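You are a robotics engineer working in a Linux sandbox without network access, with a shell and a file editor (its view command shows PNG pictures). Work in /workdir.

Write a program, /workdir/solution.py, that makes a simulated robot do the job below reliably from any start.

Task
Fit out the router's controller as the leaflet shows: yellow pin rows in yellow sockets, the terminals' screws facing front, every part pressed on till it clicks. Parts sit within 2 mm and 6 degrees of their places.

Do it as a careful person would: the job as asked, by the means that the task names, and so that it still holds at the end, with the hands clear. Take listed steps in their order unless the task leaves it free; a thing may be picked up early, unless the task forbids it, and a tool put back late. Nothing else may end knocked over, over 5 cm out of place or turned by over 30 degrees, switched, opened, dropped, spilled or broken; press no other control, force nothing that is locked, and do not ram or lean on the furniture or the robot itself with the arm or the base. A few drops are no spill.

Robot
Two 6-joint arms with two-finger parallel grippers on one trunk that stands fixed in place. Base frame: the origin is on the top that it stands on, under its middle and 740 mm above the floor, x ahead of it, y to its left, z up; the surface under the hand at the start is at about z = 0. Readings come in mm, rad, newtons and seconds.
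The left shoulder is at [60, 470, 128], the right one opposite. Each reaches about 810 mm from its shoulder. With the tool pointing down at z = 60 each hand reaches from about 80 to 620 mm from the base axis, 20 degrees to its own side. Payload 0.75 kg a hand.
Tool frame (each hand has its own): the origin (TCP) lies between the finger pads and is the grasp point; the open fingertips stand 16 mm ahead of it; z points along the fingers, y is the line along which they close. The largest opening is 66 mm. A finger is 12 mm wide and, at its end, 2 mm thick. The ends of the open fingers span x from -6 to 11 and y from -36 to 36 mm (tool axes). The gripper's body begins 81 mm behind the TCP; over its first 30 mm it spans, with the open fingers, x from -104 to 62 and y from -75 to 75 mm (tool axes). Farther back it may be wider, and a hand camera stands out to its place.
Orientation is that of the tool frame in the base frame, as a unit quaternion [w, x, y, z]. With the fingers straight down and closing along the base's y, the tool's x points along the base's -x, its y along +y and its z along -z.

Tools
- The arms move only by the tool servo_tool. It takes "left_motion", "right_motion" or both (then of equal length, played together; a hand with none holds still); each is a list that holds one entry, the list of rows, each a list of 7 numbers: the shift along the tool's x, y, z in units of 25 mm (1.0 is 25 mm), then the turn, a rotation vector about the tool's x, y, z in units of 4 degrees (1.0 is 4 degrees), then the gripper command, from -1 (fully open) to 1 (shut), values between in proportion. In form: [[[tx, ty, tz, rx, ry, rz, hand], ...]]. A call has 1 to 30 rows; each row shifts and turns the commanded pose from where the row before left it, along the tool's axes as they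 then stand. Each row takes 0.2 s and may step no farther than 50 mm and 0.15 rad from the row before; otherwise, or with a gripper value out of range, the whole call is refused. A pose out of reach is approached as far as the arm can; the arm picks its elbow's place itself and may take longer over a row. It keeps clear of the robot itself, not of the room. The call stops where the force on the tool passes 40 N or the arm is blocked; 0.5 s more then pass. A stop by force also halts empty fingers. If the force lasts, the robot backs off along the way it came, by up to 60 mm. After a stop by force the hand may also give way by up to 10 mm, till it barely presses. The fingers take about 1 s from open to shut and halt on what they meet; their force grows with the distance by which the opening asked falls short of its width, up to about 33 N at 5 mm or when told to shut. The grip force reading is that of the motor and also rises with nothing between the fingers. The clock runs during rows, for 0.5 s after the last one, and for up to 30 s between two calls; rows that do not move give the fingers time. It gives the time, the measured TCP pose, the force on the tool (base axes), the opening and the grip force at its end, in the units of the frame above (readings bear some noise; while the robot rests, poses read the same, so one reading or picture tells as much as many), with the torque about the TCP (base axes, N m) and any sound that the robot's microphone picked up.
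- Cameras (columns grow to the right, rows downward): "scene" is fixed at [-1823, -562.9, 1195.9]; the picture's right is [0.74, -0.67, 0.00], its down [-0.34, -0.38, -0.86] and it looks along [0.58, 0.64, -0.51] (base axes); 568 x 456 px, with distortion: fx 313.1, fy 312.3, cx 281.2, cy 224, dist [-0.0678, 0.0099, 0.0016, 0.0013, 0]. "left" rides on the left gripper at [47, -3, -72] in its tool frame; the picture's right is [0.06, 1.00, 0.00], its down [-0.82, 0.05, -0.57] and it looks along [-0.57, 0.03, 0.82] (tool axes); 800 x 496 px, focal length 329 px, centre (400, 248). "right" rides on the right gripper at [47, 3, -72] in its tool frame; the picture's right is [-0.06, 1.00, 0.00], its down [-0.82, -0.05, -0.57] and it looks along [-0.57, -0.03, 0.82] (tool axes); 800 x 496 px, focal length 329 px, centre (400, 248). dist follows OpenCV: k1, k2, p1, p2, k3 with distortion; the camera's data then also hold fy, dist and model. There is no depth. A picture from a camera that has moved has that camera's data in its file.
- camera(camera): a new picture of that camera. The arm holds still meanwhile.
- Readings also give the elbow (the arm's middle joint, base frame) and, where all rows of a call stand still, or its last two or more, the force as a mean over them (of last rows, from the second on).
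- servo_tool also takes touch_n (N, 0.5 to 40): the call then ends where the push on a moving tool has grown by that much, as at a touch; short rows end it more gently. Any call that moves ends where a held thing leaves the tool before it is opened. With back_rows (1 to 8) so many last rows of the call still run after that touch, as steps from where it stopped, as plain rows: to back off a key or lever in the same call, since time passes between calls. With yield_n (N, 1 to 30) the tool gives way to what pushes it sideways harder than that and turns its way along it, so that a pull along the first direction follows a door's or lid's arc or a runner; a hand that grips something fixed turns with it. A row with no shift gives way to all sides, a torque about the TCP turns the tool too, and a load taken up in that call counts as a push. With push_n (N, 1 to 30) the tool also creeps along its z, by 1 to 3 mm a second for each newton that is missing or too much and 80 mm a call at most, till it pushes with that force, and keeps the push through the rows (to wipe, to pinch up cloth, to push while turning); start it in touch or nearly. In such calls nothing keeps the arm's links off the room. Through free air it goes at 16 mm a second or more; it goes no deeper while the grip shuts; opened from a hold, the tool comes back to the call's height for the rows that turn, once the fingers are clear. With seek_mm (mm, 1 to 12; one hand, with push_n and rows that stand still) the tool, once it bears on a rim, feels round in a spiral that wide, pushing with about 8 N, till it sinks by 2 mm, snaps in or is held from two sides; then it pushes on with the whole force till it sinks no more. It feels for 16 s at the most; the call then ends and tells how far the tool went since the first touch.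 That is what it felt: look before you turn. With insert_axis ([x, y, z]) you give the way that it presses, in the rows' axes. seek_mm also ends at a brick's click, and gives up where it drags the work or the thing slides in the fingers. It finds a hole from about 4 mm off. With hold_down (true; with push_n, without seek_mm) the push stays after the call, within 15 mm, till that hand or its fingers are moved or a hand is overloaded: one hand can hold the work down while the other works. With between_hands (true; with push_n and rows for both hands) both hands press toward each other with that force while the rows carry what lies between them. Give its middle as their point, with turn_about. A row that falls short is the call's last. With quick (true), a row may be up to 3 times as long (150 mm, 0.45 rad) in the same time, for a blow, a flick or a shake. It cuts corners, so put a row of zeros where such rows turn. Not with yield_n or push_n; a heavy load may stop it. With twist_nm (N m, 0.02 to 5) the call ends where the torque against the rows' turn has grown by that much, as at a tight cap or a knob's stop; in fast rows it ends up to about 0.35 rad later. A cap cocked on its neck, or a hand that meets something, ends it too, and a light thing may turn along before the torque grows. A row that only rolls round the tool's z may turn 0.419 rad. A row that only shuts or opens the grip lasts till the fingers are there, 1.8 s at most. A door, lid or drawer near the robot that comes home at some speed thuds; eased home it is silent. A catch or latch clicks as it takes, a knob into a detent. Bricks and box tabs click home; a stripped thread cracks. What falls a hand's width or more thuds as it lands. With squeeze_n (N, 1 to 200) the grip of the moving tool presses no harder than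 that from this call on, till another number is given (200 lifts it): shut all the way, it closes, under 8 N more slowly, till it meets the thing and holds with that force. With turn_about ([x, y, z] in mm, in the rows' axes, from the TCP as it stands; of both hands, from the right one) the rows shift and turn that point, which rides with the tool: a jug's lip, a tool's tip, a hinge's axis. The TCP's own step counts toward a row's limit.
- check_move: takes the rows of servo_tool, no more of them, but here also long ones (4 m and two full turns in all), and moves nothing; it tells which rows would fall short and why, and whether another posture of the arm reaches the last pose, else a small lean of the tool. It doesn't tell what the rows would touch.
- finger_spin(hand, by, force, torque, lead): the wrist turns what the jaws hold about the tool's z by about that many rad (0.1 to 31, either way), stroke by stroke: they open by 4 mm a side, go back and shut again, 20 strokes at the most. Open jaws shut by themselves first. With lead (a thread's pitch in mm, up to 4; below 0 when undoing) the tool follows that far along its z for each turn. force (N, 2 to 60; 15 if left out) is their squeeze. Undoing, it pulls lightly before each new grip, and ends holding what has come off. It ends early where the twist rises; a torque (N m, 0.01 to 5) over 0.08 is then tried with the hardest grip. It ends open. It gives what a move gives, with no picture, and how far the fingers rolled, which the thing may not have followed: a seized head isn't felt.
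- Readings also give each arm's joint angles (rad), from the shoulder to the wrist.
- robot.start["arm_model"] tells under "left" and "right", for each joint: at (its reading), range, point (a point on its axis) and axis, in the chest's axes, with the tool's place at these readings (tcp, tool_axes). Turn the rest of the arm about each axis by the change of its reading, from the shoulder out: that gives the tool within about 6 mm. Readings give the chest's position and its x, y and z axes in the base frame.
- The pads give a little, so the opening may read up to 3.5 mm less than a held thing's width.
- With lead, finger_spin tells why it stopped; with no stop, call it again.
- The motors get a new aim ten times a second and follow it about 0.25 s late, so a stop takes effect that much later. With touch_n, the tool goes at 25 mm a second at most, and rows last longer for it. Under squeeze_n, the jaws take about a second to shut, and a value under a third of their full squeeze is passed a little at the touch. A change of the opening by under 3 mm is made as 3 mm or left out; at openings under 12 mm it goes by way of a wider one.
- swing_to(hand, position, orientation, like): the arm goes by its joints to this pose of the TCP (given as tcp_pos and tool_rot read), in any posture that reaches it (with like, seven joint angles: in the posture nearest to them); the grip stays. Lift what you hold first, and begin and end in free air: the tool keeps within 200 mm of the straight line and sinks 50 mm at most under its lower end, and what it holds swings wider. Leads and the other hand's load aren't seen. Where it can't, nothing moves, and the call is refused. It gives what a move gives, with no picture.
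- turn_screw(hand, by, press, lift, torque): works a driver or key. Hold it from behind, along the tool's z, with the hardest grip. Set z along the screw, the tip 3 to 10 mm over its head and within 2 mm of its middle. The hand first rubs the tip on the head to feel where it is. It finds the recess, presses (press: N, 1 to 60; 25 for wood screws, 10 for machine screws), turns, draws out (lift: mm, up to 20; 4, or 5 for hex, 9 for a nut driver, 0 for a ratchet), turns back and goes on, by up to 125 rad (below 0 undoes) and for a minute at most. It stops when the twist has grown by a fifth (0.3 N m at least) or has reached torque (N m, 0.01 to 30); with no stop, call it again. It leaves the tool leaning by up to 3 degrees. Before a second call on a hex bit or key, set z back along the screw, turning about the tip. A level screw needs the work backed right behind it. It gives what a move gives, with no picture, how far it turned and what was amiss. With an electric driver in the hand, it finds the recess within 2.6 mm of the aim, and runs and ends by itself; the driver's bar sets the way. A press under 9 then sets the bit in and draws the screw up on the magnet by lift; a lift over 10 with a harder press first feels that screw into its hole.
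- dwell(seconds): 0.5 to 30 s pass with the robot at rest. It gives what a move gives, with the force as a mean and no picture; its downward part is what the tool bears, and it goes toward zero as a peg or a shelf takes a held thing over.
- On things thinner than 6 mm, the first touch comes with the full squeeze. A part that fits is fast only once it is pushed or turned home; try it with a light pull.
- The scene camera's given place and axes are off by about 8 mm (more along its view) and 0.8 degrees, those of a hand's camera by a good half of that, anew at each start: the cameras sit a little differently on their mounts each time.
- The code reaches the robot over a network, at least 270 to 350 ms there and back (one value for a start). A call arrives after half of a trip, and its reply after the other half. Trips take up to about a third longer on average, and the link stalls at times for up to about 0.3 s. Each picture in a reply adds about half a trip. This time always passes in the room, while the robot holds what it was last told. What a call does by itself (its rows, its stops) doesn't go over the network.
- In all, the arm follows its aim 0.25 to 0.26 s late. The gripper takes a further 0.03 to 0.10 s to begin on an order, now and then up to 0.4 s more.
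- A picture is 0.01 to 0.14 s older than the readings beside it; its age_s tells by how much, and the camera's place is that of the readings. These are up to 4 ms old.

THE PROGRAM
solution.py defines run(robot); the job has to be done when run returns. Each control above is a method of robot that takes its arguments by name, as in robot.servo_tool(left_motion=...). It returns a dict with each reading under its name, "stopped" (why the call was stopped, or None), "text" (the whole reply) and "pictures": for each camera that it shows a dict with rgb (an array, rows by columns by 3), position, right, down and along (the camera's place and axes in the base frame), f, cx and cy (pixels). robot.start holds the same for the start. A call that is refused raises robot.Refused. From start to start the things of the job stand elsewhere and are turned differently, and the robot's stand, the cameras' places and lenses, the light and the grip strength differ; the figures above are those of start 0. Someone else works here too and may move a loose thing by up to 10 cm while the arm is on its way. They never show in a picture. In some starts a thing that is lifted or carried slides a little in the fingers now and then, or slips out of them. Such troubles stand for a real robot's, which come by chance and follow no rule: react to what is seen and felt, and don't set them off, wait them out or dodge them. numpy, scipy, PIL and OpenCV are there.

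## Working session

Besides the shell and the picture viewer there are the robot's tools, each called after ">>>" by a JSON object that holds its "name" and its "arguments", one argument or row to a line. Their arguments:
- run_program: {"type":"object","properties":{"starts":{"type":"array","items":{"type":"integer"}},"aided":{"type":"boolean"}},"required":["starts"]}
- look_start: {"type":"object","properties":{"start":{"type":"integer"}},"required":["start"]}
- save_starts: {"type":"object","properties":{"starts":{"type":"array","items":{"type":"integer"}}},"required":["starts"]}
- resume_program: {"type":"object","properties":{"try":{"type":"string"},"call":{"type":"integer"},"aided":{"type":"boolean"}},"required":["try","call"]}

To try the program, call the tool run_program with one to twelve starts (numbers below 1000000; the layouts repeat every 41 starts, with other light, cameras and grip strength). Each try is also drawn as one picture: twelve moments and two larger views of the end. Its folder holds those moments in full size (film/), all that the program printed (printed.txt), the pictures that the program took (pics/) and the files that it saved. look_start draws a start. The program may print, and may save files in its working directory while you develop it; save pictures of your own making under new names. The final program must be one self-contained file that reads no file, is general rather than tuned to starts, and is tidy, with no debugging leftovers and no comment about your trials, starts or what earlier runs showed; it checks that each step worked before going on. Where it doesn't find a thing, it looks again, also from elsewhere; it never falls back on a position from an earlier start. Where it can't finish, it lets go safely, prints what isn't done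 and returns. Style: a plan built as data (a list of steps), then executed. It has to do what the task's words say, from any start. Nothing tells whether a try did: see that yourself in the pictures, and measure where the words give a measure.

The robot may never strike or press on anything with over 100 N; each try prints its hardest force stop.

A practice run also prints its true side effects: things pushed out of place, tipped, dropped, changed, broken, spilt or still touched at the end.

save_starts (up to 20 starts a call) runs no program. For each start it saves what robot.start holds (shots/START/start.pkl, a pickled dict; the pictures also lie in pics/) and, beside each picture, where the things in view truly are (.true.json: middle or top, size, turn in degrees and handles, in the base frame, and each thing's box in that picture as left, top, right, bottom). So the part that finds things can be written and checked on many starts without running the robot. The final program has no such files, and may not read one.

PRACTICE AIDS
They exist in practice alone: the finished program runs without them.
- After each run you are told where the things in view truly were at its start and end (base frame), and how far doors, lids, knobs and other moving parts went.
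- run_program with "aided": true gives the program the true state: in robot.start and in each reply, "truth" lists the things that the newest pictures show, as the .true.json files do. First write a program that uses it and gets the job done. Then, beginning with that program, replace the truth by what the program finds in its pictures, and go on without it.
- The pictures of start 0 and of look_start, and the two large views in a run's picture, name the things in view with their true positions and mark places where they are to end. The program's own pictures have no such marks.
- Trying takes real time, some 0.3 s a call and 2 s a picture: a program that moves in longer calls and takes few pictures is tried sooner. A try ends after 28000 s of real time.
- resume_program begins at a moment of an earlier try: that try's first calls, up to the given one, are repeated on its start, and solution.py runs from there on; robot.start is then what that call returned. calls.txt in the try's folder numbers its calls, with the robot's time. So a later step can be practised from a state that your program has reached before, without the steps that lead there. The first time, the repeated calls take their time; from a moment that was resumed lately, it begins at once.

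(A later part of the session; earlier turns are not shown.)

```bash
cd /workdir; ls; ls dev dev/src runs | head -100; wc -l dev/src/*.py; cat dev/src/a_geo.py dev/src/b_shapes.py
```

```text
dev
pics
runs
shots
solution.py
start0
dev:
arm0.py
base0.py
bmodel.py
board1.pkl
board2.pkl
cal1.pkl
cal7.pkl
dv.py
e1.py
e2.py
geo.py
kin.py
lv.py
pmodel.py
rec.py
src
t1.py
t10.py
t11.py
t12.py
t13.py
t14.py
t15.py
t16.py
t2.py
t3.py
t4.py
t5.py
t6.py
t7.py
t8.py
t9.py
v.py

dev/src:
a_geo.py
b_shapes.py
c_vision.py
d_models.py
e_find.py

runs:
002_start1
003_start1
004_start1
005_start1
006_start1
007_start0
007_start2
007_start3
007_start4
007_start5
007_start6
008_start1
009_start1
  128 dev/src/a_geo.py
  163 dev/src/b_shapes.py
  159 dev/src/c_vision.py
   27 dev/src/d_models.py
   67 dev/src/e_find.py
  544 total
import numpy as np
import cv2
from scipy.spatial.transform import Rotation

# ---------------------------------------------------------------- geometry (mm, rad)

EYE = np.eye(3)
UP = np.array([0., 0., 1.])
DOWN = np.diag([-1., 1., -1.])


def rot(v):
    return cv2.Rodrigues(np.asarray(v, float))[0]


def rotvec(R):
    return Rotation.from_matrix(R[:3, :3]).as_rotvec()


def rx(deg):
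    return rot([np.radians(deg), 0, 0])


def ry(deg):
    return rot([0, np.radians(deg), 0])


def rz(deg):
    return rot([0, 0, np.radians(deg)])


def pose(R=EYE, p=(0, 0, 0)):
    T = np.eye(4)
    T[:3, :3] = R[:3, :3]
    T[:3, 3] = p
    return T


def shift(x=0., y=0., z=0.):
    return pose(EYE, (x, y, z))


def inv(T):
    return pose(T[:3, :3].T, -T[:3, :3].T @ T[:3, 3])


def step(x):
    return pose(rot(x[3:6]), x[:3])


def unstep(T):
    return np.r_[T[:3, 3], rotvec(T)]


def apply(T, P):
    return np.asarray(P) @ T[:3, :3].T + T[:3, 3]


def norm(v):
    return np.linalg.norm(v, axis=-1)


def unit(v):
    return v / np.maximum(norm(v), 1e-9)[..., None]


def gap(A, B):
    """Distance (mm) and angle (degrees) between two poses."""
    return norm(A[:3, 3] - B[:3, 3]), np.degrees(norm(rotvec(A[:3, :3].T @ B[:3, :3])))


def blend(A, B, t):
    return A @ step(t * unstep(inv(A) @ B))


def square_up(R):
    u, _, vt = np.linalg.svd(R)
    return u @ vt


# ---------------------------------------------------------------- arm kinematics

SHOULDER = {'left': np.array([60., 470., 128.]), 'right': np.array([60., -470., 128.])}
UPPER, FORE, HAND = np.array([60., 0., 300.]), 300., 199.8
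LOW = np.array([-3.05, -1.81, 0.04, -3.05, 0.1, -3.05])
HIGH = np.array([3.05, 1.22, 3.1, 3.05, 2.19, 3.05])


def about_z(a):
    c, s = np.cos(a), np.sin(a)
    return np.array([[c, -s, 0], [s, c, 0], [0, 0, 1]])


def about_y(a):
    c, s = np.cos(a), np.sin(a)
    return np.array([[c, 0, s], [0, 1, 0], [-s, 0, c]])


def chain(side, q):
    """Tool pose, and a point on and the direction of each joint's axis."""
    R1 = about_z(q[0])
    R2 = R1 @ about_y(q[1])
    R3 = R2 @ about_y(q[2])
    R4 = R3 @ about_z(q[3])
    R6 = R4 @ about_y(q[4]) @ about_z(q[5])
    s = SHOULDER[side]
    e = s + R2 @ UPPER
    w = e + R3[:, 2] * FORE
    return (pose(R6, w + R6[:, 2] * HAND), np.array([s, s, e, w, w, w]),
            np.array([UP, R1[:, 1], R1[:, 1], R3[:, 2], R4[:, 1], R6[:, 2]]))


def forward(side, q):
    return chain(side, q)[0]


def inverse(side, T):
    """Joint angles (elbow up, wrist bent forward) for a tool pose, or None beyond reach."""
    d = T[:3, 3] - HAND * T[:3, 2] - SHOULDER[side]
    a, D = norm(UPPER), norm(d)
    if not 60 < D < a + FORE - 1:
        return None
    waist, lean = np.arctan2(d[1], d[0]), np.arctan2(np.hypot(d[0], d[1]), d[2])
    upper = lean - np.arccos((a * a + D * D - FORE ** 2) / (2 * a * D)) - np.arctan2(UPPER[0], UPPER[2])
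    fore = lean + np.arccos((FORE ** 2 + D * D - a * a) / (2 * FORE * D))
    W = (about_z(waist) @ about_y(fore)).T @ T[:3, :3]
    return np.array([waist, upper, fore - upper, np.arctan2(W[1, 2], W[0, 2]),
                     np.arccos(np.clip(W[2, 2], -1, 1)), np.arctan2(W[2, 1], -W[2, 0])])


# ---------------------------------------------------------------- colours

# material: hue range (degrees; None for greys), saturation range, brightness range (the table is 128)
COLOURS = {
    'table': (None, (0, .1), (50, 200)),
    'mat': ((338, 358), (.17, .42), (70, 255)),
    'board': ((198, 214), (.4, 1), (30, 170)),
    'teal': ((150, 195), (.2, .6), (35, 150)),
    'blue': ((217, 232), (.45, .85), (45, 255)),
    'green': ((122, 145), (.4, .8), (25, 220)),
    'yellow': ((41, 55), (.55, 1), (55, 255)),
    'gold': ((25, 48), (.4, 1), (50, 255)),
    'orange': ((14, 28), (.6, 1), (50, 255)),
    'red': ((354, 368), (.55, .9), (40, 255)),
    'purple': ((262, 290), (.28, .75), (30, 200)),
    'black': (None, (0, .25), (0, 62)),
    'metal': (None, (0, .2), (55, 255)),
    'white': (None, (0, .16), (135, 255)),
    'pins': ((25, 48), (.35, 1), (50, 255)),
}
MATERIAL = {name: i for i, name in enumerate(COLOURS)}


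def colour_table():
    """How well each colour (64 levels a channel) suits each material, from 0 to 1."""
    levels = np.arange(64, dtype=np.float32) * 4 + 2
    rgb = np.stack(np.meshgrid(levels, levels, levels, indexing='ij'), -1).reshape(1, -1, 3)
    hue, sat, val = cv2.cvtColor(rgb, cv2.COLOR_RGB2HSV)[0].T
    table = []
    for hues, sats, vals in COLOURS.values():
        miss = (np.maximum(np.maximum(sats[0] - sat, sat - sats[1]), 0) / (.05 + 2.5 / val)) ** 2
        miss += (np.maximum(np.maximum(vals[0] - val, val - vals[1]), 0) / (6 + .08 * val)) ** 2
        if hues:
            off = np.abs((hue - np.mean(hues) + 180) % 360 - 180) - (hues[1] - hues[0]) / 2
            miss += (np.maximum(off, 0) / (1.5 + 120 / (sat * val + 12))) ** 2
        table.append(np.exp(-miss / 2))
    return np.array(table, np.float32)


SUITS = colour_table()


def colour_index(image):
    c = np.clip(image, 0, 255).astype(np.int32) >> 2
    return c[..., 0] << 12 | c[..., 1] << 6 | c[..., 2]


# ---------------------------------------------------------------- solids

CORNERS = np.array([[x, y, z] for z in (-1, 1) for x in (-1, 1) for y in (-1, 1)], float)
FACES = np.array([[0, 1, 4], [2, 3, 6], [0, 2, 4], [1, 3, 5], [0, 1, 2], [4, 5, 6]])


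def box(material, x, y, length, width, bottom, top):
    return MATERIAL[material], 0, x, y, (bottom + top) / 2, length / 2, width / 2, (top - bottom) / 2


def disc(material, x, y, radius, bottom, top):
    return MATERIAL[material], 1, x, y, (bottom + top) / 2, radius, radius, (top - bottom) / 2


class Solids:
    """Convex six-faced bodies, each given by its eight corners: things that hide or stand in the way."""

    def __init__(self, corners):
        self.corners = np.reshape(corners, (-1, 8, 3))
        a, b, c = np.moveaxis(self.corners[:, FACES], 2, 0)
        normal = unit(np.cross(b - a, c - a))
        self.normal = normal * np.sign(((a - self.corners.mean(1)[:, None]) * normal).sum(2))[..., None]
        self.level = (self.normal * a).sum(2)

    def distance(self, points, within=30.):
        """Distance of each point from the nearest body, below zero inside."""
        near = ((self.corners.min(1) < points.max(0) + within) & (self.corners.max(1) > points.min(0) - within)).all(1)
        if not near.any():
            return np.full(len(points), within)
        normal, level = self.normal[near].astype(np.float32), self.level[near].astype(np.float32)
        P = points.T.astype(np.float32)
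        return np.minimum((normal.transpose(1, 0, 2) @ P - level.T[..., None]).max(0).min(0), within)

    def hide(self, eye, points, margin=.4):
        """Which points lie behind a body, seen from the eye."""
        if not len(points) or not len(self.corners):
            return np.zeros(len(points), bool)
        room = (self.level + margin - self.normal @ eye).T[..., None].astype(np.float32)
        rate = self.normal.transpose(1, 0, 2).astype(np.float32) @ (points - eye).T.astype(np.float32)
        t = room / np.where(np.abs(rate) < 1e-6, 1e-6, rate)
        enter, leave = np.where(rate < -1e-6, t, 0).max(0), np.where(rate < -1e-6, np.inf, t).min(0)
        return ((enter < leave) & (enter < 1 - 1.5 / norm(points - eye))).any(0)


class Shape:
    """A thing made of coloured boxes and upright cylinders, with sample points along its edges."""

    def __init__(self, pieces, spacing):
        rows = np.array(pieces, float)
        self.material = np.append(rows[:, 0].astype(int), -1)
        self.round, self.centre, self.half = rows[:, 1] > 0, rows[:, 2:5], rows[:, 5:8]
        self.corners = self.centre[:, None] + self.half[:, None] * CORNERS
        self.points = self.corners.reshape(-1, 3)
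        self.middle = (self.points.min(0) + self.points.max(0)) / 2
        self.radius = norm(self.points - self.middle).max()
        self.spacing = spacing
        samples = []
        for i, half in enumerate(self.half):
            if self.round[i]:
                for a in np.linspace(0, 2 * np.pi, int(np.clip(6.3 * half[0] / spacing, 8, 40)), endpoint=False):
                    out = np.array([np.cos(a), np.sin(a), 0])
                    samples += [(i, *(out + z * UP), *np.cross(UP, out), *out, *(z * UP)) for z in (-1, 1)]
                continue
            for k in range(3):
                for a in (EYE[k - 1], -EYE[k - 1]):
                    for b in (EYE[k - 2], -EYE[k - 2]):
                        samples += [(i, *(a + b + t * EYE[k]), *EYE[k], *a, *b) for t in self.spread(half[k])]
        samples = np.array(samples)
        self.owner = samples[:, 0].astype(int)
        self.samples = self.centre[self.owner] + self.half[self.owner] * samples[:, 1:4]
        self.tangent, self.sides = samples[:, 4:7], samples[:, 7:].reshape(-1, 2, 3)

    def spread(self, half):
        n = int(np.clip((2 * half - .6) / self.spacing, 0, 30))
        return ((np.arange(n) + .5) * 2 / max(n, 1) - 1) * (1 - .3 / half)

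    def cast(self, eye, rays):
        """For each ray: the depth at which it meets the shape, the piece (-1 for none) and the face's axis."""
        d = np.where(np.abs(rays) < 1e-9, 1e-9, rays).astype(np.float32).T
        c, h = (self.centre - eye).astype(np.float32), self.half.astype(np.float32)
        mid, spread = c.T[..., None] / d[:, None], h.T[..., None] / np.abs(d[:, None])
        r = self.round
        if r.any():
            flat = d[0] ** 2 + d[1] ** 2
            square = (h[r, :1] ** 2 - (c[r, 1:2] * d[0] - c[r, :1] * d[1]) ** 2 / flat) / flat
            mid[:2, r], spread[:2, r] = c[r, :2] @ d[:2] / flat, np.sign(square) * np.sqrt(np.abs(square))
        near = mid - spread
        enter = near.max(0)
        enter[(enter > (mid + spread).min(0)) | (enter < 0)] = np.inf
        piece, each = enter.argmin(0), np.arange(len(rays))
        depth = enter[piece, each]
        return depth, np.where(np.isfinite(depth), piece, -1), near[:, piece, each].argmax(0)

    def outline(self, eye):
        """Points on the edges that face the eye, their directions and the pieces they belong to."""
        facing = (np.einsum('nkj,nj->nk', self.sides, eye - self.samples) > 0).any(1)
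        points, tangents, owners = [self.samples[facing]], [self.tangent[facing]], [self.owner[facing]]
        for i in np.flatnonzero(self.round):
            to, half = eye - self.centre[i], self.half[i]
            rise = self.spread(half[2])[:, None] * half[2] * UP
            for sign in (-1, 1):
                a = np.arctan2(to[1], to[0]) + sign * np.arccos(min(half[0] / max(norm(to[:2]), 1e-6), 1))
                points.append(self.centre[i] + half * [np.cos(a), np.sin(a), 0] + rise)
                tangents.append(np.tile(UP, (len(rise), 1)))
                owners.append(np.full(len(rise), i))
        return np.concatenate(points), np.concatenate(tangents), np.concatenate(owners)


def finger_corners(opening, back=-45., out=0.):
    """The two wedge-shaped fingers, from their tips back to z = back (tool frame), thickened by out."""
    tip, root = np.array([-1.5, 7.95, -1.06, .41]), np.array([-24.6, 19.85, 5.33, 27.45])
    ends = [(back, tip + (root - tip) * (16 - back) / 61), (16, tip)]
    return np.array([[[x, sign * (opening / 2 + y), z] for z, (x0, x1, y0, y1) in ends
                      for x in (x0, x1) for y in (y0, y1 + out)] for sign in (-1, 1)])
```

```bash
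cd /workdir/dev; cat src/c_vision.py src/d_models.py src/e_find.py
```

```text
# ---------------------------------------------------------------- pictures (turned upright, fingers at the top)

FOCAL, CENTRE, WIDTH, HEIGHT = 329.2, np.array([399.5, 247.5]), 800, 496


def project(points):
    return points[..., :2] / np.maximum(points[..., 2:], 1e-3) * FOCAL + CENTRE


def sight_lines(pixels):
    return np.concatenate([(pixels - CENTRE) / FOCAL, np.ones(pixels.shape[:-1] + (1,))], -1)


def in_frame(pixels, border=6):
    return (np.abs(pixels - CENTRE) < CENTRE - border).all(-1)


def sample(image, pixels, how=cv2.INTER_LINEAR):
    grid = pixels.astype(np.float32)
    return cv2.remap(image, grid[..., 0], grid[..., 1], how, borderMode=cv2.BORDER_REPLICATE)


def camera_pose(picture):
    axes = np.array([-np.asarray(picture['right']), -np.asarray(picture['down']), picture['along']]).T
    return pose(square_up(axes), picture['position'])


def table_grey(images):
    """The table's colour as this camera shows it."""
    pixels = np.concatenate([image[300::4, ::4].reshape(-1, 3) for image in images]).astype(np.float32)
    plain = pixels[(pixels.min(1) > 70) & (pixels.max(1) < 185) & (np.ptp(pixels, axis=1) < .2 * pixels.max(1))]
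    return np.median(plain, 0)


def spread(mm, deg):
    """Covariance of a pose from its standard deviations along and about the axes."""
    return np.diag(np.r_[np.ones(3) * mm, np.radians(np.ones(3) * deg)] ** 2)


def nudge(T, x, about):
    """T shifted by x[:3] and turned by x[3:] about a point, all in the outer frame."""
    R = rot(x[3:])
    return pose(R, about + x[:3] - R @ about) @ T


def offset(T, origin, point):
    """The nudge that takes the pose origin to T, about a point of the thing."""
    return np.r_[apply(T, point) - apply(origin, point), rotvec(T[:3, :3] @ origin[:3, :3].T)]


def visible_edges(shape, T, camera, blockers, clear=1.8):
    """The shape's edge points that a camera can see, with the materials on their two sides."""
    V = inv(camera) @ T
    back = inv(V)
    eye = back[:3, 3]
    P, tangent, owner = shape.outline(eye)
    C = apply(V, P)
    at = project(C)
    run = project(apply(V, P + .1 * tangent)) - at
    ok = (C[:, 2] > 20) & in_frame(at) & (norm(run) * C[:, 2] / FOCAL > .025)
    ok[ok] = shape.cast(eye, sight_lines(at[ok]) @ back[:3, :3].T)[0] > C[ok, 2] - .4
    ok[ok] = ~blockers.hide(camera[:3, 3], apply(T, P[ok]))
    P, at, owner, normal = P[ok], at[ok], owner[ok], unit(run[ok])[:, ::-1] * [-1, 1]
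    probes = at + np.array([-clear, -.3, .3, clear])[:, None, None] * normal
    depth, piece, face = (a.reshape(4, -1) for a in shape.cast(eye, sight_lines(probes.reshape(-1, 2)) @ back[:3, :3].T))
    depth, material = np.minimum(depth, 1e5), shape.material[piece]
    same = (material[1:] == material[:-1]) & ((piece[1:] < 0) | (
        (face[1:] == face[:-1]) & (np.abs(np.diff(depth, axis=0)) < [[8], [1.5], [8]])))
    ok = same[0] & ~same[1] & same[2] & (piece[1:3] == owner).any(0) & (material[1:3] != MATERIAL['pins']).all(0)
    return P[ok], at[ok], normal[ok], material[1:3, ok], owner[ok]


def find_edges(image, at, normal, sides, reach):
    """Look along each normal for the step between the two materials: where it is, and how sure that is."""
    offsets = np.arange(-reach - 2, reach + 2.01, .5)
    line = at[:, None] + offsets[:, None] * normal[:, None]
    along = (normal[:, ::-1] * [1, -1])[:, None]
    profile = sum(sample(image, line + k * along, cv2.INTER_CUBIC) for k in (-1, 0, 1)) / 3
    slope = norm(profile[:, 2:] - profile[:, :-2])
    a, b, c = slope[:, 1:-3], slope[:, 2:-2], slope[:, 3:-1]
    index = colour_index(profile)
    belief = 1
    for own, other, colours in ((sides[0], sides[1], index[:, :-6]), (sides[1], sides[0], index[:, 6:])):
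        belief = belief * np.where(own[:, None] >= 0, .1 + .9 * SUITS[own[:, None], colours],
                                   1 - .6 * SUITS[other[:, None], colours])
    score = ((b > a) & (b >= c)) * np.sqrt(np.minimum(b, 30)) * belief * np.exp(-(offsets[3:-3] / reach) ** 2)
    best = np.arange(len(at)), score.argmax(1)
    a, b, c = a[best], b[best], c[best]
    found = offsets[3:-3][best[1]] + np.clip(.25 * (a - c) / np.minimum(a - 2 * b + c, -1e-6), -.5, .5)
    return at + found[:, None] * normal, np.clip((b - 3) / 9, 0, 1) * belief[best] ** .4 * (score[best] > 0)


def edge_gradient(points, normal, camera):
    """How far each edge point moves along its normal in the picture as it moves in space."""
    C = apply(inv(camera), points)
    return np.c_[normal, -(normal * C[:, :2]).sum(1) / C[:, 2]] * (FOCAL / C[:, 2:]) @ camera[:3, :3].T


def fit(shape, T, covariance, image, camera, blockers, reaches=(5, 4, 3, 2, 2), start=None):
    """Lay the shape's edges on the picture's, given a prior pose: new pose, covariance and share of edges met."""
    prior, stiffness, quality = T, np.linalg.inv(covariance), 0.
    T = T if start is None else start
    H, view = stiffness, inv(camera)
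    for reach in reaches:
        P, at, normal, sides, _ = visible_edges(shape, T, camera, blockers)
        if len(P) < 12:
            return prior, covariance, 0.
        target, sure = find_edges(image, at, normal, sides, reach)
        for _ in range(3):
            W, middle = apply(T, P), apply(T, shape.middle)
            miss = ((target - project(apply(view, W))) * normal).sum(1)
            g = edge_gradient(W, normal, camera)
            J = np.c_[g, np.cross(W - middle, g)]
            weight = sure / (1 + (miss / (.25 * reach)) ** 2) * 3 / reach
            H = stiffness + J.T @ (J * weight[:, None])
            T = nudge(T, np.linalg.solve(H, J.T @ (weight * miss) - stiffness @ offset(T, prior, shape.middle)), middle)
        quality = float((np.minimum(2 * sure, 1) * (np.abs(miss) < .8)).sum() / (len(P) + 5))
    return T, np.linalg.inv(H), quality


def fit_fingers(image, mount, opening):
    """Where the camera sits on the hand, from the outline of the fingers: pose, covariance and share of edges met."""
    grey = image.mean(2)
    dark = cv2.morphologyEx((grey < 72).astype(np.uint8), cv2.MORPH_OPEN, np.ones((3, 3), np.uint8))
    _, labels, stats, _ = cv2.connectedComponentsWithStats(dark)
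    rows, columns = np.nonzero((stats[labels, cv2.CC_STAT_AREA] > 8000) & (dark > 0))
    corners = finger_corners(opening, back=-14.)
    tips, lines = corners[:, 7], []
    for tip in tips:
        side = np.sign(project(apply(inv(mount), tip))[0] - CENTRE[0])
        own = (columns - CENTRE[0]) * side > 0
        if not own.any():
            return mount, spread(6, .5), 0.
        i = np.argmax(np.where(own, rows - .35 * side * columns, -1e9))
        lines.append(unit(mount[:3, :3] @ sight_lines(np.array([columns[i], rows[i]], float))))
    across = [EYE - np.outer(d, d) for d in lines]
    prior, stiffness = mount, np.linalg.inv(spread(8, .5))
    mount = pose(mount, np.linalg.solve(sum(across), sum(A @ tip for A, tip in zip(across, tips))))
    share = np.linspace(.12, .88, 16)[:, None]
    edges = [(c[i], c[j], c.mean(0)) for c in corners for i, j in ((4, 0), (4, 6), (7, 3))]
    P = np.concatenate([a + share * (b - a) for a, b, _ in edges])
    ahead, inside = (np.repeat(x, len(share), 0) for x in ([b - a for a, b, _ in edges], [m for _, _, m in edges]))
    sides = np.tile([[MATERIAL['black']], [-1]], len(P))
    for reach in (10, 7, 4, 3, 2, 2):
        at, view = project(apply(inv(mount), P)), inv(mount)
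        normal = unit(project(apply(view, P + .01 * ahead)) - at)[:, ::-1] * [-1, 1]
        normal *= np.sign((normal * (at - project(apply(view, inside)))).sum(1))[:, None]
        target, sure = find_edges(image, at, normal, sides, reach)
        for _ in range(3):
            miss = ((target - project(apply(inv(mount), P))) * normal).sum(1)
            g = -edge_gradient(P, normal, mount)
            J = np.c_[g, np.cross(P - mount[:3, 3], g)]
            weight = sure / (1 + (miss / (.25 * reach)) ** 2)
            H = stiffness + J.T @ (J * weight[:, None])
            x = np.linalg.solve(H, J.T @ (weight * miss) - stiffness @ offset(mount, prior, np.zeros(3)))
            mount = nudge(mount, x, mount[:3, 3])
    return mount, np.linalg.inv(H), float(np.mean((sure > .3) & (np.abs(miss) < 1)))


# ---------------------------------------------------------------- the kit (board frame: x away from the robot, y left)

def board_pieces():
    pieces = [box('board', 0, 0, 123.9, 189.9, 4.4, 10), box('teal', 0, 0, 133.5, 199.4, 0, 4.4),
              box('teal', 0, 0, 59.3, 228, 0, 2.5), box('black', -5, -41, 6.3, 21.1, 10, 18.1),
              box('metal', -5, -74, 11.8, 11.8, 10, 21.5), disc('metal', -5, -74, 4.45, 21.5, 44.9),
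              disc('metal', -5, -74, 3, 44.9, 57.6)]
    for y in (46, 0, -46):
        pieces += [box('yellow', 34, y + 6.35, 23, 4.1, 10, 18.1), box('black', 34, y - 6.35, 23, 4.1, 10, 18.1),
                   disc('metal', 34, y, 2.85, 10, 15.9)]
    for side, colour in ((-1, 'yellow'), (1, 'black')):
        pieces += [box(colour, -5 + side * 7.62, 8, 4.1, 40.8, 10, 18.1),
                   box('black', -5, 66 + side * 7.62, 15.3, 4.1, 10, 18.1)]
        for x in (-21, 53):
            pieces += [disc('gold', x, side * 91, 3.9, 10, 41.2), disc('gold', x, side * 91, 2.1, 41.2, 47.1)]
    for y, long, colour in ((68, 24.35, 'green'), (24, 24.35, 'green'), (-20, 24.35, 'green'), (-66, 18.35, 'orange')):
        pieces.append(box(colour, -55.2, y, 1.8, long, 10, 18.6))
        for side in (-1, 1):
            pieces += [box(colour, -50, y + side * (long / 2 - .9), 12.2, 1.8, 10, 18.6),
                       box(colour, -44.8, y + side * (long / 4 + 1.03), 1.8, long / 2 - 2.06, 10, 18.6)]
    return pieces


BOARD = Shape(board_pieces(), 2.)
MAT = Shape([box('mat', 0, 0, 150, 150, 0, 10)], 4.)


# ---------------------------------------------------------------- finding things in a picture

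class Shot:
    """A picture from one hand's camera, with that arm's joint readings."""

    def __init__(self, side, q, opening, rgb):
        self.side, self.q, self.opening, self.rgb = side, q, opening, rgb
        self.image = self.index = self.tool = self.camera = self.fingers = None

    def develop(self, grey):
        self.image = cv2.GaussianBlur(self.rgb.astype(np.float32) * (128 / grey).astype(np.float32), (0, 0), .6)
        self.index = colour_index(self.image)

    def place(self, tool, mount):
        self.tool, self.camera = tool, tool @ mount
        self.fingers = apply(tool, finger_outline(self.opening))

    def suits(self, *materials):
        return np.max([SUITS[MATERIAL[m]] for m in materials], 0)[self.index]

    def pixels(self, points):
        return project(apply(inv(self.camera), points))

    def ground(self, pixels, height):
        """Where the sight lines through these pixels meet a level plane."""
        rays = sight_lines(np.asarray(pixels, float)) @ self.camera[:3, :3].T
        return self.camera[:3, 3] + rays * (height - self.camera[2, 3]) / np.minimum(rays[..., 2:], -.05)

    def covered(self, corners, grow=0):
        """Mask of the pixels that these bodies cover."""
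        mask = np.zeros((HEIGHT, WIDTH), np.uint8)
        for body in apply(inv(self.camera), np.reshape(corners, (-1, 8, 3))):
            front, behind = body[body[:, 2] > 3], body[body[:, 2] <= 3]
            if len(front):
                cuts = [a + (b - a) * (a[2] - 3) / (a[2] - b[2]) for a in front for b in behind]
                outline = np.clip(project(np.array([*front, *cuts])), -2e4, 2e4).round().astype(np.int32)
                cv2.fillConvexPoly(mask, cv2.convexHull(outline), 1)
        return cv2.dilate(mask, np.ones((2 * grow + 1, 2 * grow + 1), np.uint8)) > 0


def finger_outline(opening):
    knuckles = [[-2, side * (opening / 2 + 15.5), -52] + CORNERS * [24, 11.5, 14] for side in (-1, 1)]
    return np.concatenate([finger_corners(opening), knuckles])


def find_plate(shot, material, size, height, turns):
    """The best place for a level rectangle of one colour: its pose on the table, and how well it matches."""
    pitch, corner = 4., np.array([-100., -600.])
    grid = np.stack(np.meshgrid(np.arange(200), np.arange(300), indexing='ij'), -1) * pitch + corner
    points = apply(inv(shot.camera), np.dstack([grid, np.full(grid.shape[:2], height)]))
    at = project(points)
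    seen = in_frame(at) & (points[..., 2] > 20) & (sample(shot.covered(shot.fingers, 3).astype(np.float32), at) < .1)
    plan = (2 * sample(cv2.blur(shot.suits(material), (3, 3)), at) - 1) * seen
    reach = int(norm(np.array(size)) / 2 / pitch) + 6
    cells = np.stack(np.meshgrid(*[np.arange(-reach, reach + 1)] * 2, indexing='ij'), -1) * pitch
    best = (-1., None)
    for turn in turns:
        outside = (np.abs(cells @ rz(turn)[:2, :2]) - np.array(size) / 2).max(2)
        inner, ring = outside < 0, (outside > 0) & (outside < 20)
        score = cv2.filter2D(plan.astype(np.float32), -1, (inner * 1. - ring) / (inner.sum() + ring.sum()),
                             borderType=cv2.BORDER_CONSTANT)
        cell = np.unravel_index(score.argmax(), score.shape)
        if score[cell] > best[0]:
            best = (float(score[cell]), pose(rz(turn), (*grid[cell], 0)))
    return best[::-1]
```

```bash
cd /workdir/dev; cat rec.py arm0.py dv.py lv.py; cat t16.py
```

```text
# ---- dev recorder
import pickle, time
LOG=[]
class Rec:
    def __init__(s,robot): s.r=robot; s.start=robot.start; s.Refused=robot.Refused; LOG.append(dict(kind='start',o={k:v for k,v in robot.start.items() if k!='pictures'}))
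    def __getattr__(s,n):
        f=getattr(s.r,n)
        def g(**k):
            t=time.time(); o=f(**k); LOG.append(dict(kind=n,args=k,o=o,real=time.time()-t)); return o
        return g
def note(**k): LOG.append(dict(kind='note',**k))
def save(): pickle.dump(LOG,open('log.pkl','wb'))

BIAS=np.array([0,-4.5,-1.5,0,0,0])*1e-3
BAND=np.array([3.5,17,10.5,5,5,4])*1e-3
SIGN={'left':np.array([-1,1,1,-1,1,-1.]),'right':np.ones(6)}
def qR(q): return Rotation.from_quat([q[1],q[2],q[3],q[0]]).as_matrix()
class Arm:
    def __init__(s,robot,side):
        s.r=robot;s.side=side;s.read(robot.start);s.cmd=s.q.copy();s.g=-1.
    def read(s,o):
        s.o=o;s.T=pose(qR(o[s.side+'_tool_rot']),o[s.side+'_tcp_pos']);s.q=inverse(s.side,s.T)
    def swing(s,T):
        q=inverse(s.side,T);x,y,z,w=Rotation.from_matrix(T[:3,:3]).as_quat();like=np.insert(q*SIGN[s.side],2,0)
        o=s.r.swing_to(hand=s.side,position=T[:3,3].tolist(),orientation=[w,x,y,z],like=like.tolist());s.cmd=q;s.read(o);return o
    def rows(s,qs):
        out=[];A=forward(s.side,s.cmd)
        for q in qs:
            B=forward(s.side,q);d,a=gap(A,B);n=int(max(1,np.ceil(d/49),np.ceil(a/8.5)))
            for i in range(n):
                C=blend(A,B,1/(n-i));x=unstep(inv(A)@C);A=C
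                out.append([*(x[:3]/25).tolist(),*(x[3:]/np.radians(4)).tolist(),s.g])
        return out
    def send(s,qs,wait=0,**k):
        rows=s.rows(qs)+[[0.]*6+[s.g]]*wait
        while rows:
            o=s.r.servo_tool(**{s.side+'_motion':[rows[:30]]},**k);rows=rows[30:]
            bad=o['stopped'] or any('out of reach' in key for key in o)
            if bad: print('!!',o['text']);break
        s.read(o);s.cmd=s.q.copy() if bad else qs[-1];note(cmd=s.cmd,q=s.q,side=s.side);return o
    def path(s,qs,**k):
        out=[];prev=s.q;off=s.cmd-s.q
        for q in qs:
            d=q-prev;m=np.abs(d)>.0007;off=np.where(m,BIAS+BAND*np.sign(d),off);out.append(q+off);prev=q
        return s.send(out,**k)
    def joint(s,T,**k):
        q=inverse(s.side,T);n=1
        while True:
            qs=[s.q+(q-s.q)*(i+1)/n for i in range(n)];Ts=[s.T]+[forward(s.side,x) for x in qs]
            g=np.array([gap(a,b) for a,b in zip(Ts,Ts[1:])]).max(0);m=max(g[0]/42,g[1]/7.6)
            if m<=1: break
            n=int(np.ceil(n*m))
        return s.path(qs,**k)
    def line(s,T,mm=40,**k):
        d,a=gap(s.T,T);n=int(max(1,np.ceil(d/mm),np.ceil(a/7.5)))
        return s.path([inverse(s.side,blend(s.T,T,(i+1)/n)) for i in range(n)],**k)
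    def grip(s,mm,**k):
        s.g=float(1-mm/33);return s.send([s.cmd],**k)
    def pic(s,tag=''):
        o=s.r.camera(camera=s.side);LOG[-1].update(tag=tag,side=s.side,last=s.o);return o
def ok(side,T):
    q=inverse(side,T);return q is not None and (q>LOW+.1).all() and (q<HIGH-[.1,.1,.1,.5,.2,.1]).all()
def view(target,yaw,tilt,dist,back=22,roll=0):
    R=rz(yaw)@ry(-tilt)@rx(roll)@DOWN;d=R@np.array([-np.sin(np.radians(back)),0,np.cos(np.radians(back))])
    return pose(R,np.array(target,float)-d*dist-R@[47,0,-72])
import sys,pickle,glob,time
for f in sorted(glob.glob('/workdir/dev/src/[a-w]_*.py')): exec(compile(open(f).read(),f,'exec'))
from lv import load,rgb,tile
np.set_printoptions(precision=2,suppress=True,linewidth=200)
def qR(q): return Rotation.from_quat([q[1],q[2],q[3],q[0]]).as_matrix()
def tcp(o,side): return pose(qR(o[side+'_tool_rot']),o[side+'_tcp_pos'])
def d6(T): return np.r_[T[:3,3],np.degrees(rotvec(T))]
def pic(e): return e['pic'] if 'pic' in e else list(e['o']['pictures'].values())[0]
def bgr(im,g=1): return (255*np.clip(im[:,:,::-1]/255,0,1)**g).astype(np.uint8)
NOB=Solids([])
def draw(im,items,camera,sc=4,pad=10,blockers=NOB,g=.8,txt='',crop=True):
    E=[visible_edges(sh,T,camera,blockers,clear=.4)[1] for sh,T in items];uv=np.concatenate(E)
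    if crop:
        sh,T=items[0];p=project(apply(inv(camera)@T,sh.points));c=(p.min(0)+p.max(0))/2;r=np.ptp(p,axis=0).max()/2+pad if crop is True else crop
        if sc is None: sc=130/r
        x0,y0=c-r;n=int(2*r*sc);o=cv2.warpAffine(bgr(im,g),np.array([[sc,0,-x0*sc],[0,sc,-y0*sc]]),(n,n),flags=cv2.INTER_CUBIC)
    else: x0=y0=0;o=cv2.warpAffine(bgr(im,g),np.array([[sc,0,0.],[0,sc,0]]),(int(800*sc),int(496*sc)),flags=cv2.INTER_LINEAR)
    for u,v in (uv-[x0,y0])*sc: cv2.circle(o,(int(round(u)),int(round(v))),0 if sc<2.5 else 1,(255,255,0),-1)
    cv2.putText(o,txt,(3,14),0,.45,(0,255,255),1);return o
def out(name,ims,cols): cv2.imwrite(f'/tmp/v/{name}.png',tile(ims,cols))
def session(run):
    "shots of a log, with mounts from the fingers"
    L=load(run);S=[];mounts={}
    for side in ('left','right'):
        P=[(i,e) for i,e in enumerate(L) if e['kind']=='camera' and e['side']==side]
        I=[rgb(e)[::-1,::-1] for i,e in P[:5]];g=table_grey(I);M=inv(tcp(P[0][1]['last'],side))@camera_pose(pic(P[0][1]))
        M=NOMINAL[side]
        im=cv2.GaussianBlur((np.max(I,0)*128./g).astype(np.float32),(0,0),.6);m,C,q=fit_fingers(im,M,P[0][1]['last'][side+'_opening']);mounts[side]=(m,C)
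        for i,e in P:
            s=Shot(side,inverse(side,camera_pose(pic(e))@inv(M)),e['last'][side+'_opening'],rgb(e)[::-1,::-1]);s.develop(g);s.place(forward(side,s.q),m);s.i=i;s.e=e;s.grey=g;S.append(s)
    return S,mounts
NOMINAL={'right':pose(square_up(np.array([[.0598,.8166,-.5741],[-.9982,.0489,-.0345],[0,.5751,.8181]])),(47.3,2.8,-71.9)),'left':pose(square_up(np.array([[-.0579,.8157,-.5756],[-.9983,-.0476,.0331],[0,.5765,.8171]])),(47.3,-3.0,-71.4))}
#!/usr/bin/env python3
# lv.py run out scale cols sel[:x0,y0,x1,y1[:gamma]] ...  sel = log index, or tag name (all with the tag)
import sys,cv2,numpy as np,pickle,glob
def tile(ims,cols):
    H=max(i.shape[0] for i in ims);W=max(i.shape[1] for i in ims)
    o=np.zeros(((len(ims)+cols-1)//cols*H,cols*W,3),np.uint8)
    for k,i in enumerate(ims): o[k//cols*H:k//cols*H+i.shape[0],k%cols*W:k%cols*W+i.shape[1]]=i
    return o
def load(r): return pickle.load(open(glob.glob(f'/workdir/runs/{r}*/log.pkl')[0],'rb'))
def rgb(e): return e['pic']['rgb'] if 'pic' in e else list(e['o']['pictures'].values())[0]['rgb']
if __name__=='__main__':
    L=load(sys.argv[1]);sc=float(sys.argv[3]);cols=int(sys.argv[4]);ims=[]
    for a in sys.argv[5:]:
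      sel,*c=a.split(':')
      for i in ([int(sel)] if sel.isdigit() else [i for i,e in enumerate(L) if e['kind']=='camera' and (e.get('tag')==sel or sel=='all')]):
        im=rgb(L[i])[::-1,::-1,::-1].copy()
        if len(c)>1: im=(255*(im/255.)**float(c[1])).astype(np.uint8)
        if c and c[0]:
            x0,y0,x1,y1=map(int,c[0].split(','));im=im[y0:y1,x0:x1]
        im=cv2.resize(im,None,fx=sc,fy=sc,interpolation=cv2.INTER_CUBIC if sc>=1 else cv2.INTER_AREA)
        cv2.putText(im,f"{i} {L[i].get('tag','')}",(4,20),0,.55,(0,255,255),1)
        ims.append(im)
    cv2.imwrite('/tmp/v/'+sys.argv[2]+'.png',tile(ims,cols))
from dv import *
from scipy.optimize import least_squares
R=pickle.load(open('/tmp/sight.pkl','rb'))
def grav(side,q):
    T,P,A=chain(side,q); s,e,w=P[0],P[2],P[3]
    ms=[(0.8,s+(e-s)*.68,1),(.4,e+(w-e)*.35,2),(.4,e+(w-e)*.8,3),(.12,w+T[:3,2]*45,4),(.55,w+T[:3,2]*75-T[:3,0]*18,5)]
    return np.array([sum(A[j]@np.cross(c-P[j],[0,0,-9.81*m]) for m,c,k in ms if k>=j) for j in range(6)])/1000
def camf(x,side,q,M,g): return forward(side,q+x[:6]*.01+g*x[12:18]*.01)@nudge(M,x[6:12]*[1,1,1,.01,.01,.01],M[:3,3])
def solve(D,mounts,mode,B):
    G=[grav(d[0],d[1]) for d in D]
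    def res(x,raw=False):
        Bd=pose(rz(x[38]),(x[36],x[37],0));r=[]
        for (side,q,V,W),g in zip(D,G):
            C=camf(x[0 if side=='left' else 18:],side,q,mounts[side][0],g*mode)
            e=offset(C@V,Bd,BOARD.middle);r.append(np.r_[e[:3],np.degrees(e[3:])] if raw else W@e)
        if raw: return np.array(r)
        for k,side in ((0,'left'),(18,'right')):
            r+=[x[k:k+6]/3,np.linalg.cholesky(np.linalg.inv(mounts[side][1]+spread(.2,.05))).T@(x[k+6:k+12]*[1,1,1,.01,.01,.01]),x[k+12:k+18]/[1,.5,.5,3,3,3]]
        return np.concatenate(r)
    x=np.zeros(39);x[36:]=B;o=least_squares(res,x,loss='soft_l1',f_scale=2);return o.x,res(o.x,True),2*o.cost
CAL={}
for s,(S,mounts) in R.items():
    def W(C): return np.linalg.cholesky(np.linalg.inv(4*C+spread(.3,.06))).T
    D=[(side,q,V,W(C)) for nm,i,side,q,V,qq,C,cam in S if nm=='board' and qq>.6];B=np.mean([d6(cam@V)[[0,1,5]] for nm,i,side,q,V,qq,C,cam in S if nm=='board' and qq>.6],0)
    x,r,c=solve(D,mounts,0,B);shots,_=session(f'007_start{s}');D=[]
    for sh in shots:
        k=0 if sh.side=='left' else 18;sh.place(forward(sh.side,sh.q+x[k:k+6]*.01),mounts[sh.side][0]);Bd=pose(rz(x[38]),(x[36],x[37],0))
        if sh.e['tag']=='finger' or len(visible_edges(BOARD,Bd,sh.camera,Solids(sh.fingers))[0])<250: continue
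        T,C,q=fit(BOARD,Bd,spread(8,2),sh.image,sh.camera,Solids(sh.fingers),(8,5,3,2,2))
        if q>.6: D.append((sh.side,sh.q,inv(sh.camera)@T,W(C)))
    for mode in (0,1):
        x,r,c=solve(D,mounts,mode,B);print(s,mode,len(D),'cost',round(c),'rms',r.std(0),'board',x[36:])
        for k in (0,18): print('     off',x[k:k+6],'mount',x[k+6:k+12],'flex',x[k+12:k+18] if mode else '')
        CAL[s,mode]=(x,mounts)
pickle.dump(CAL,open('cal7.pkl','wb'))
```

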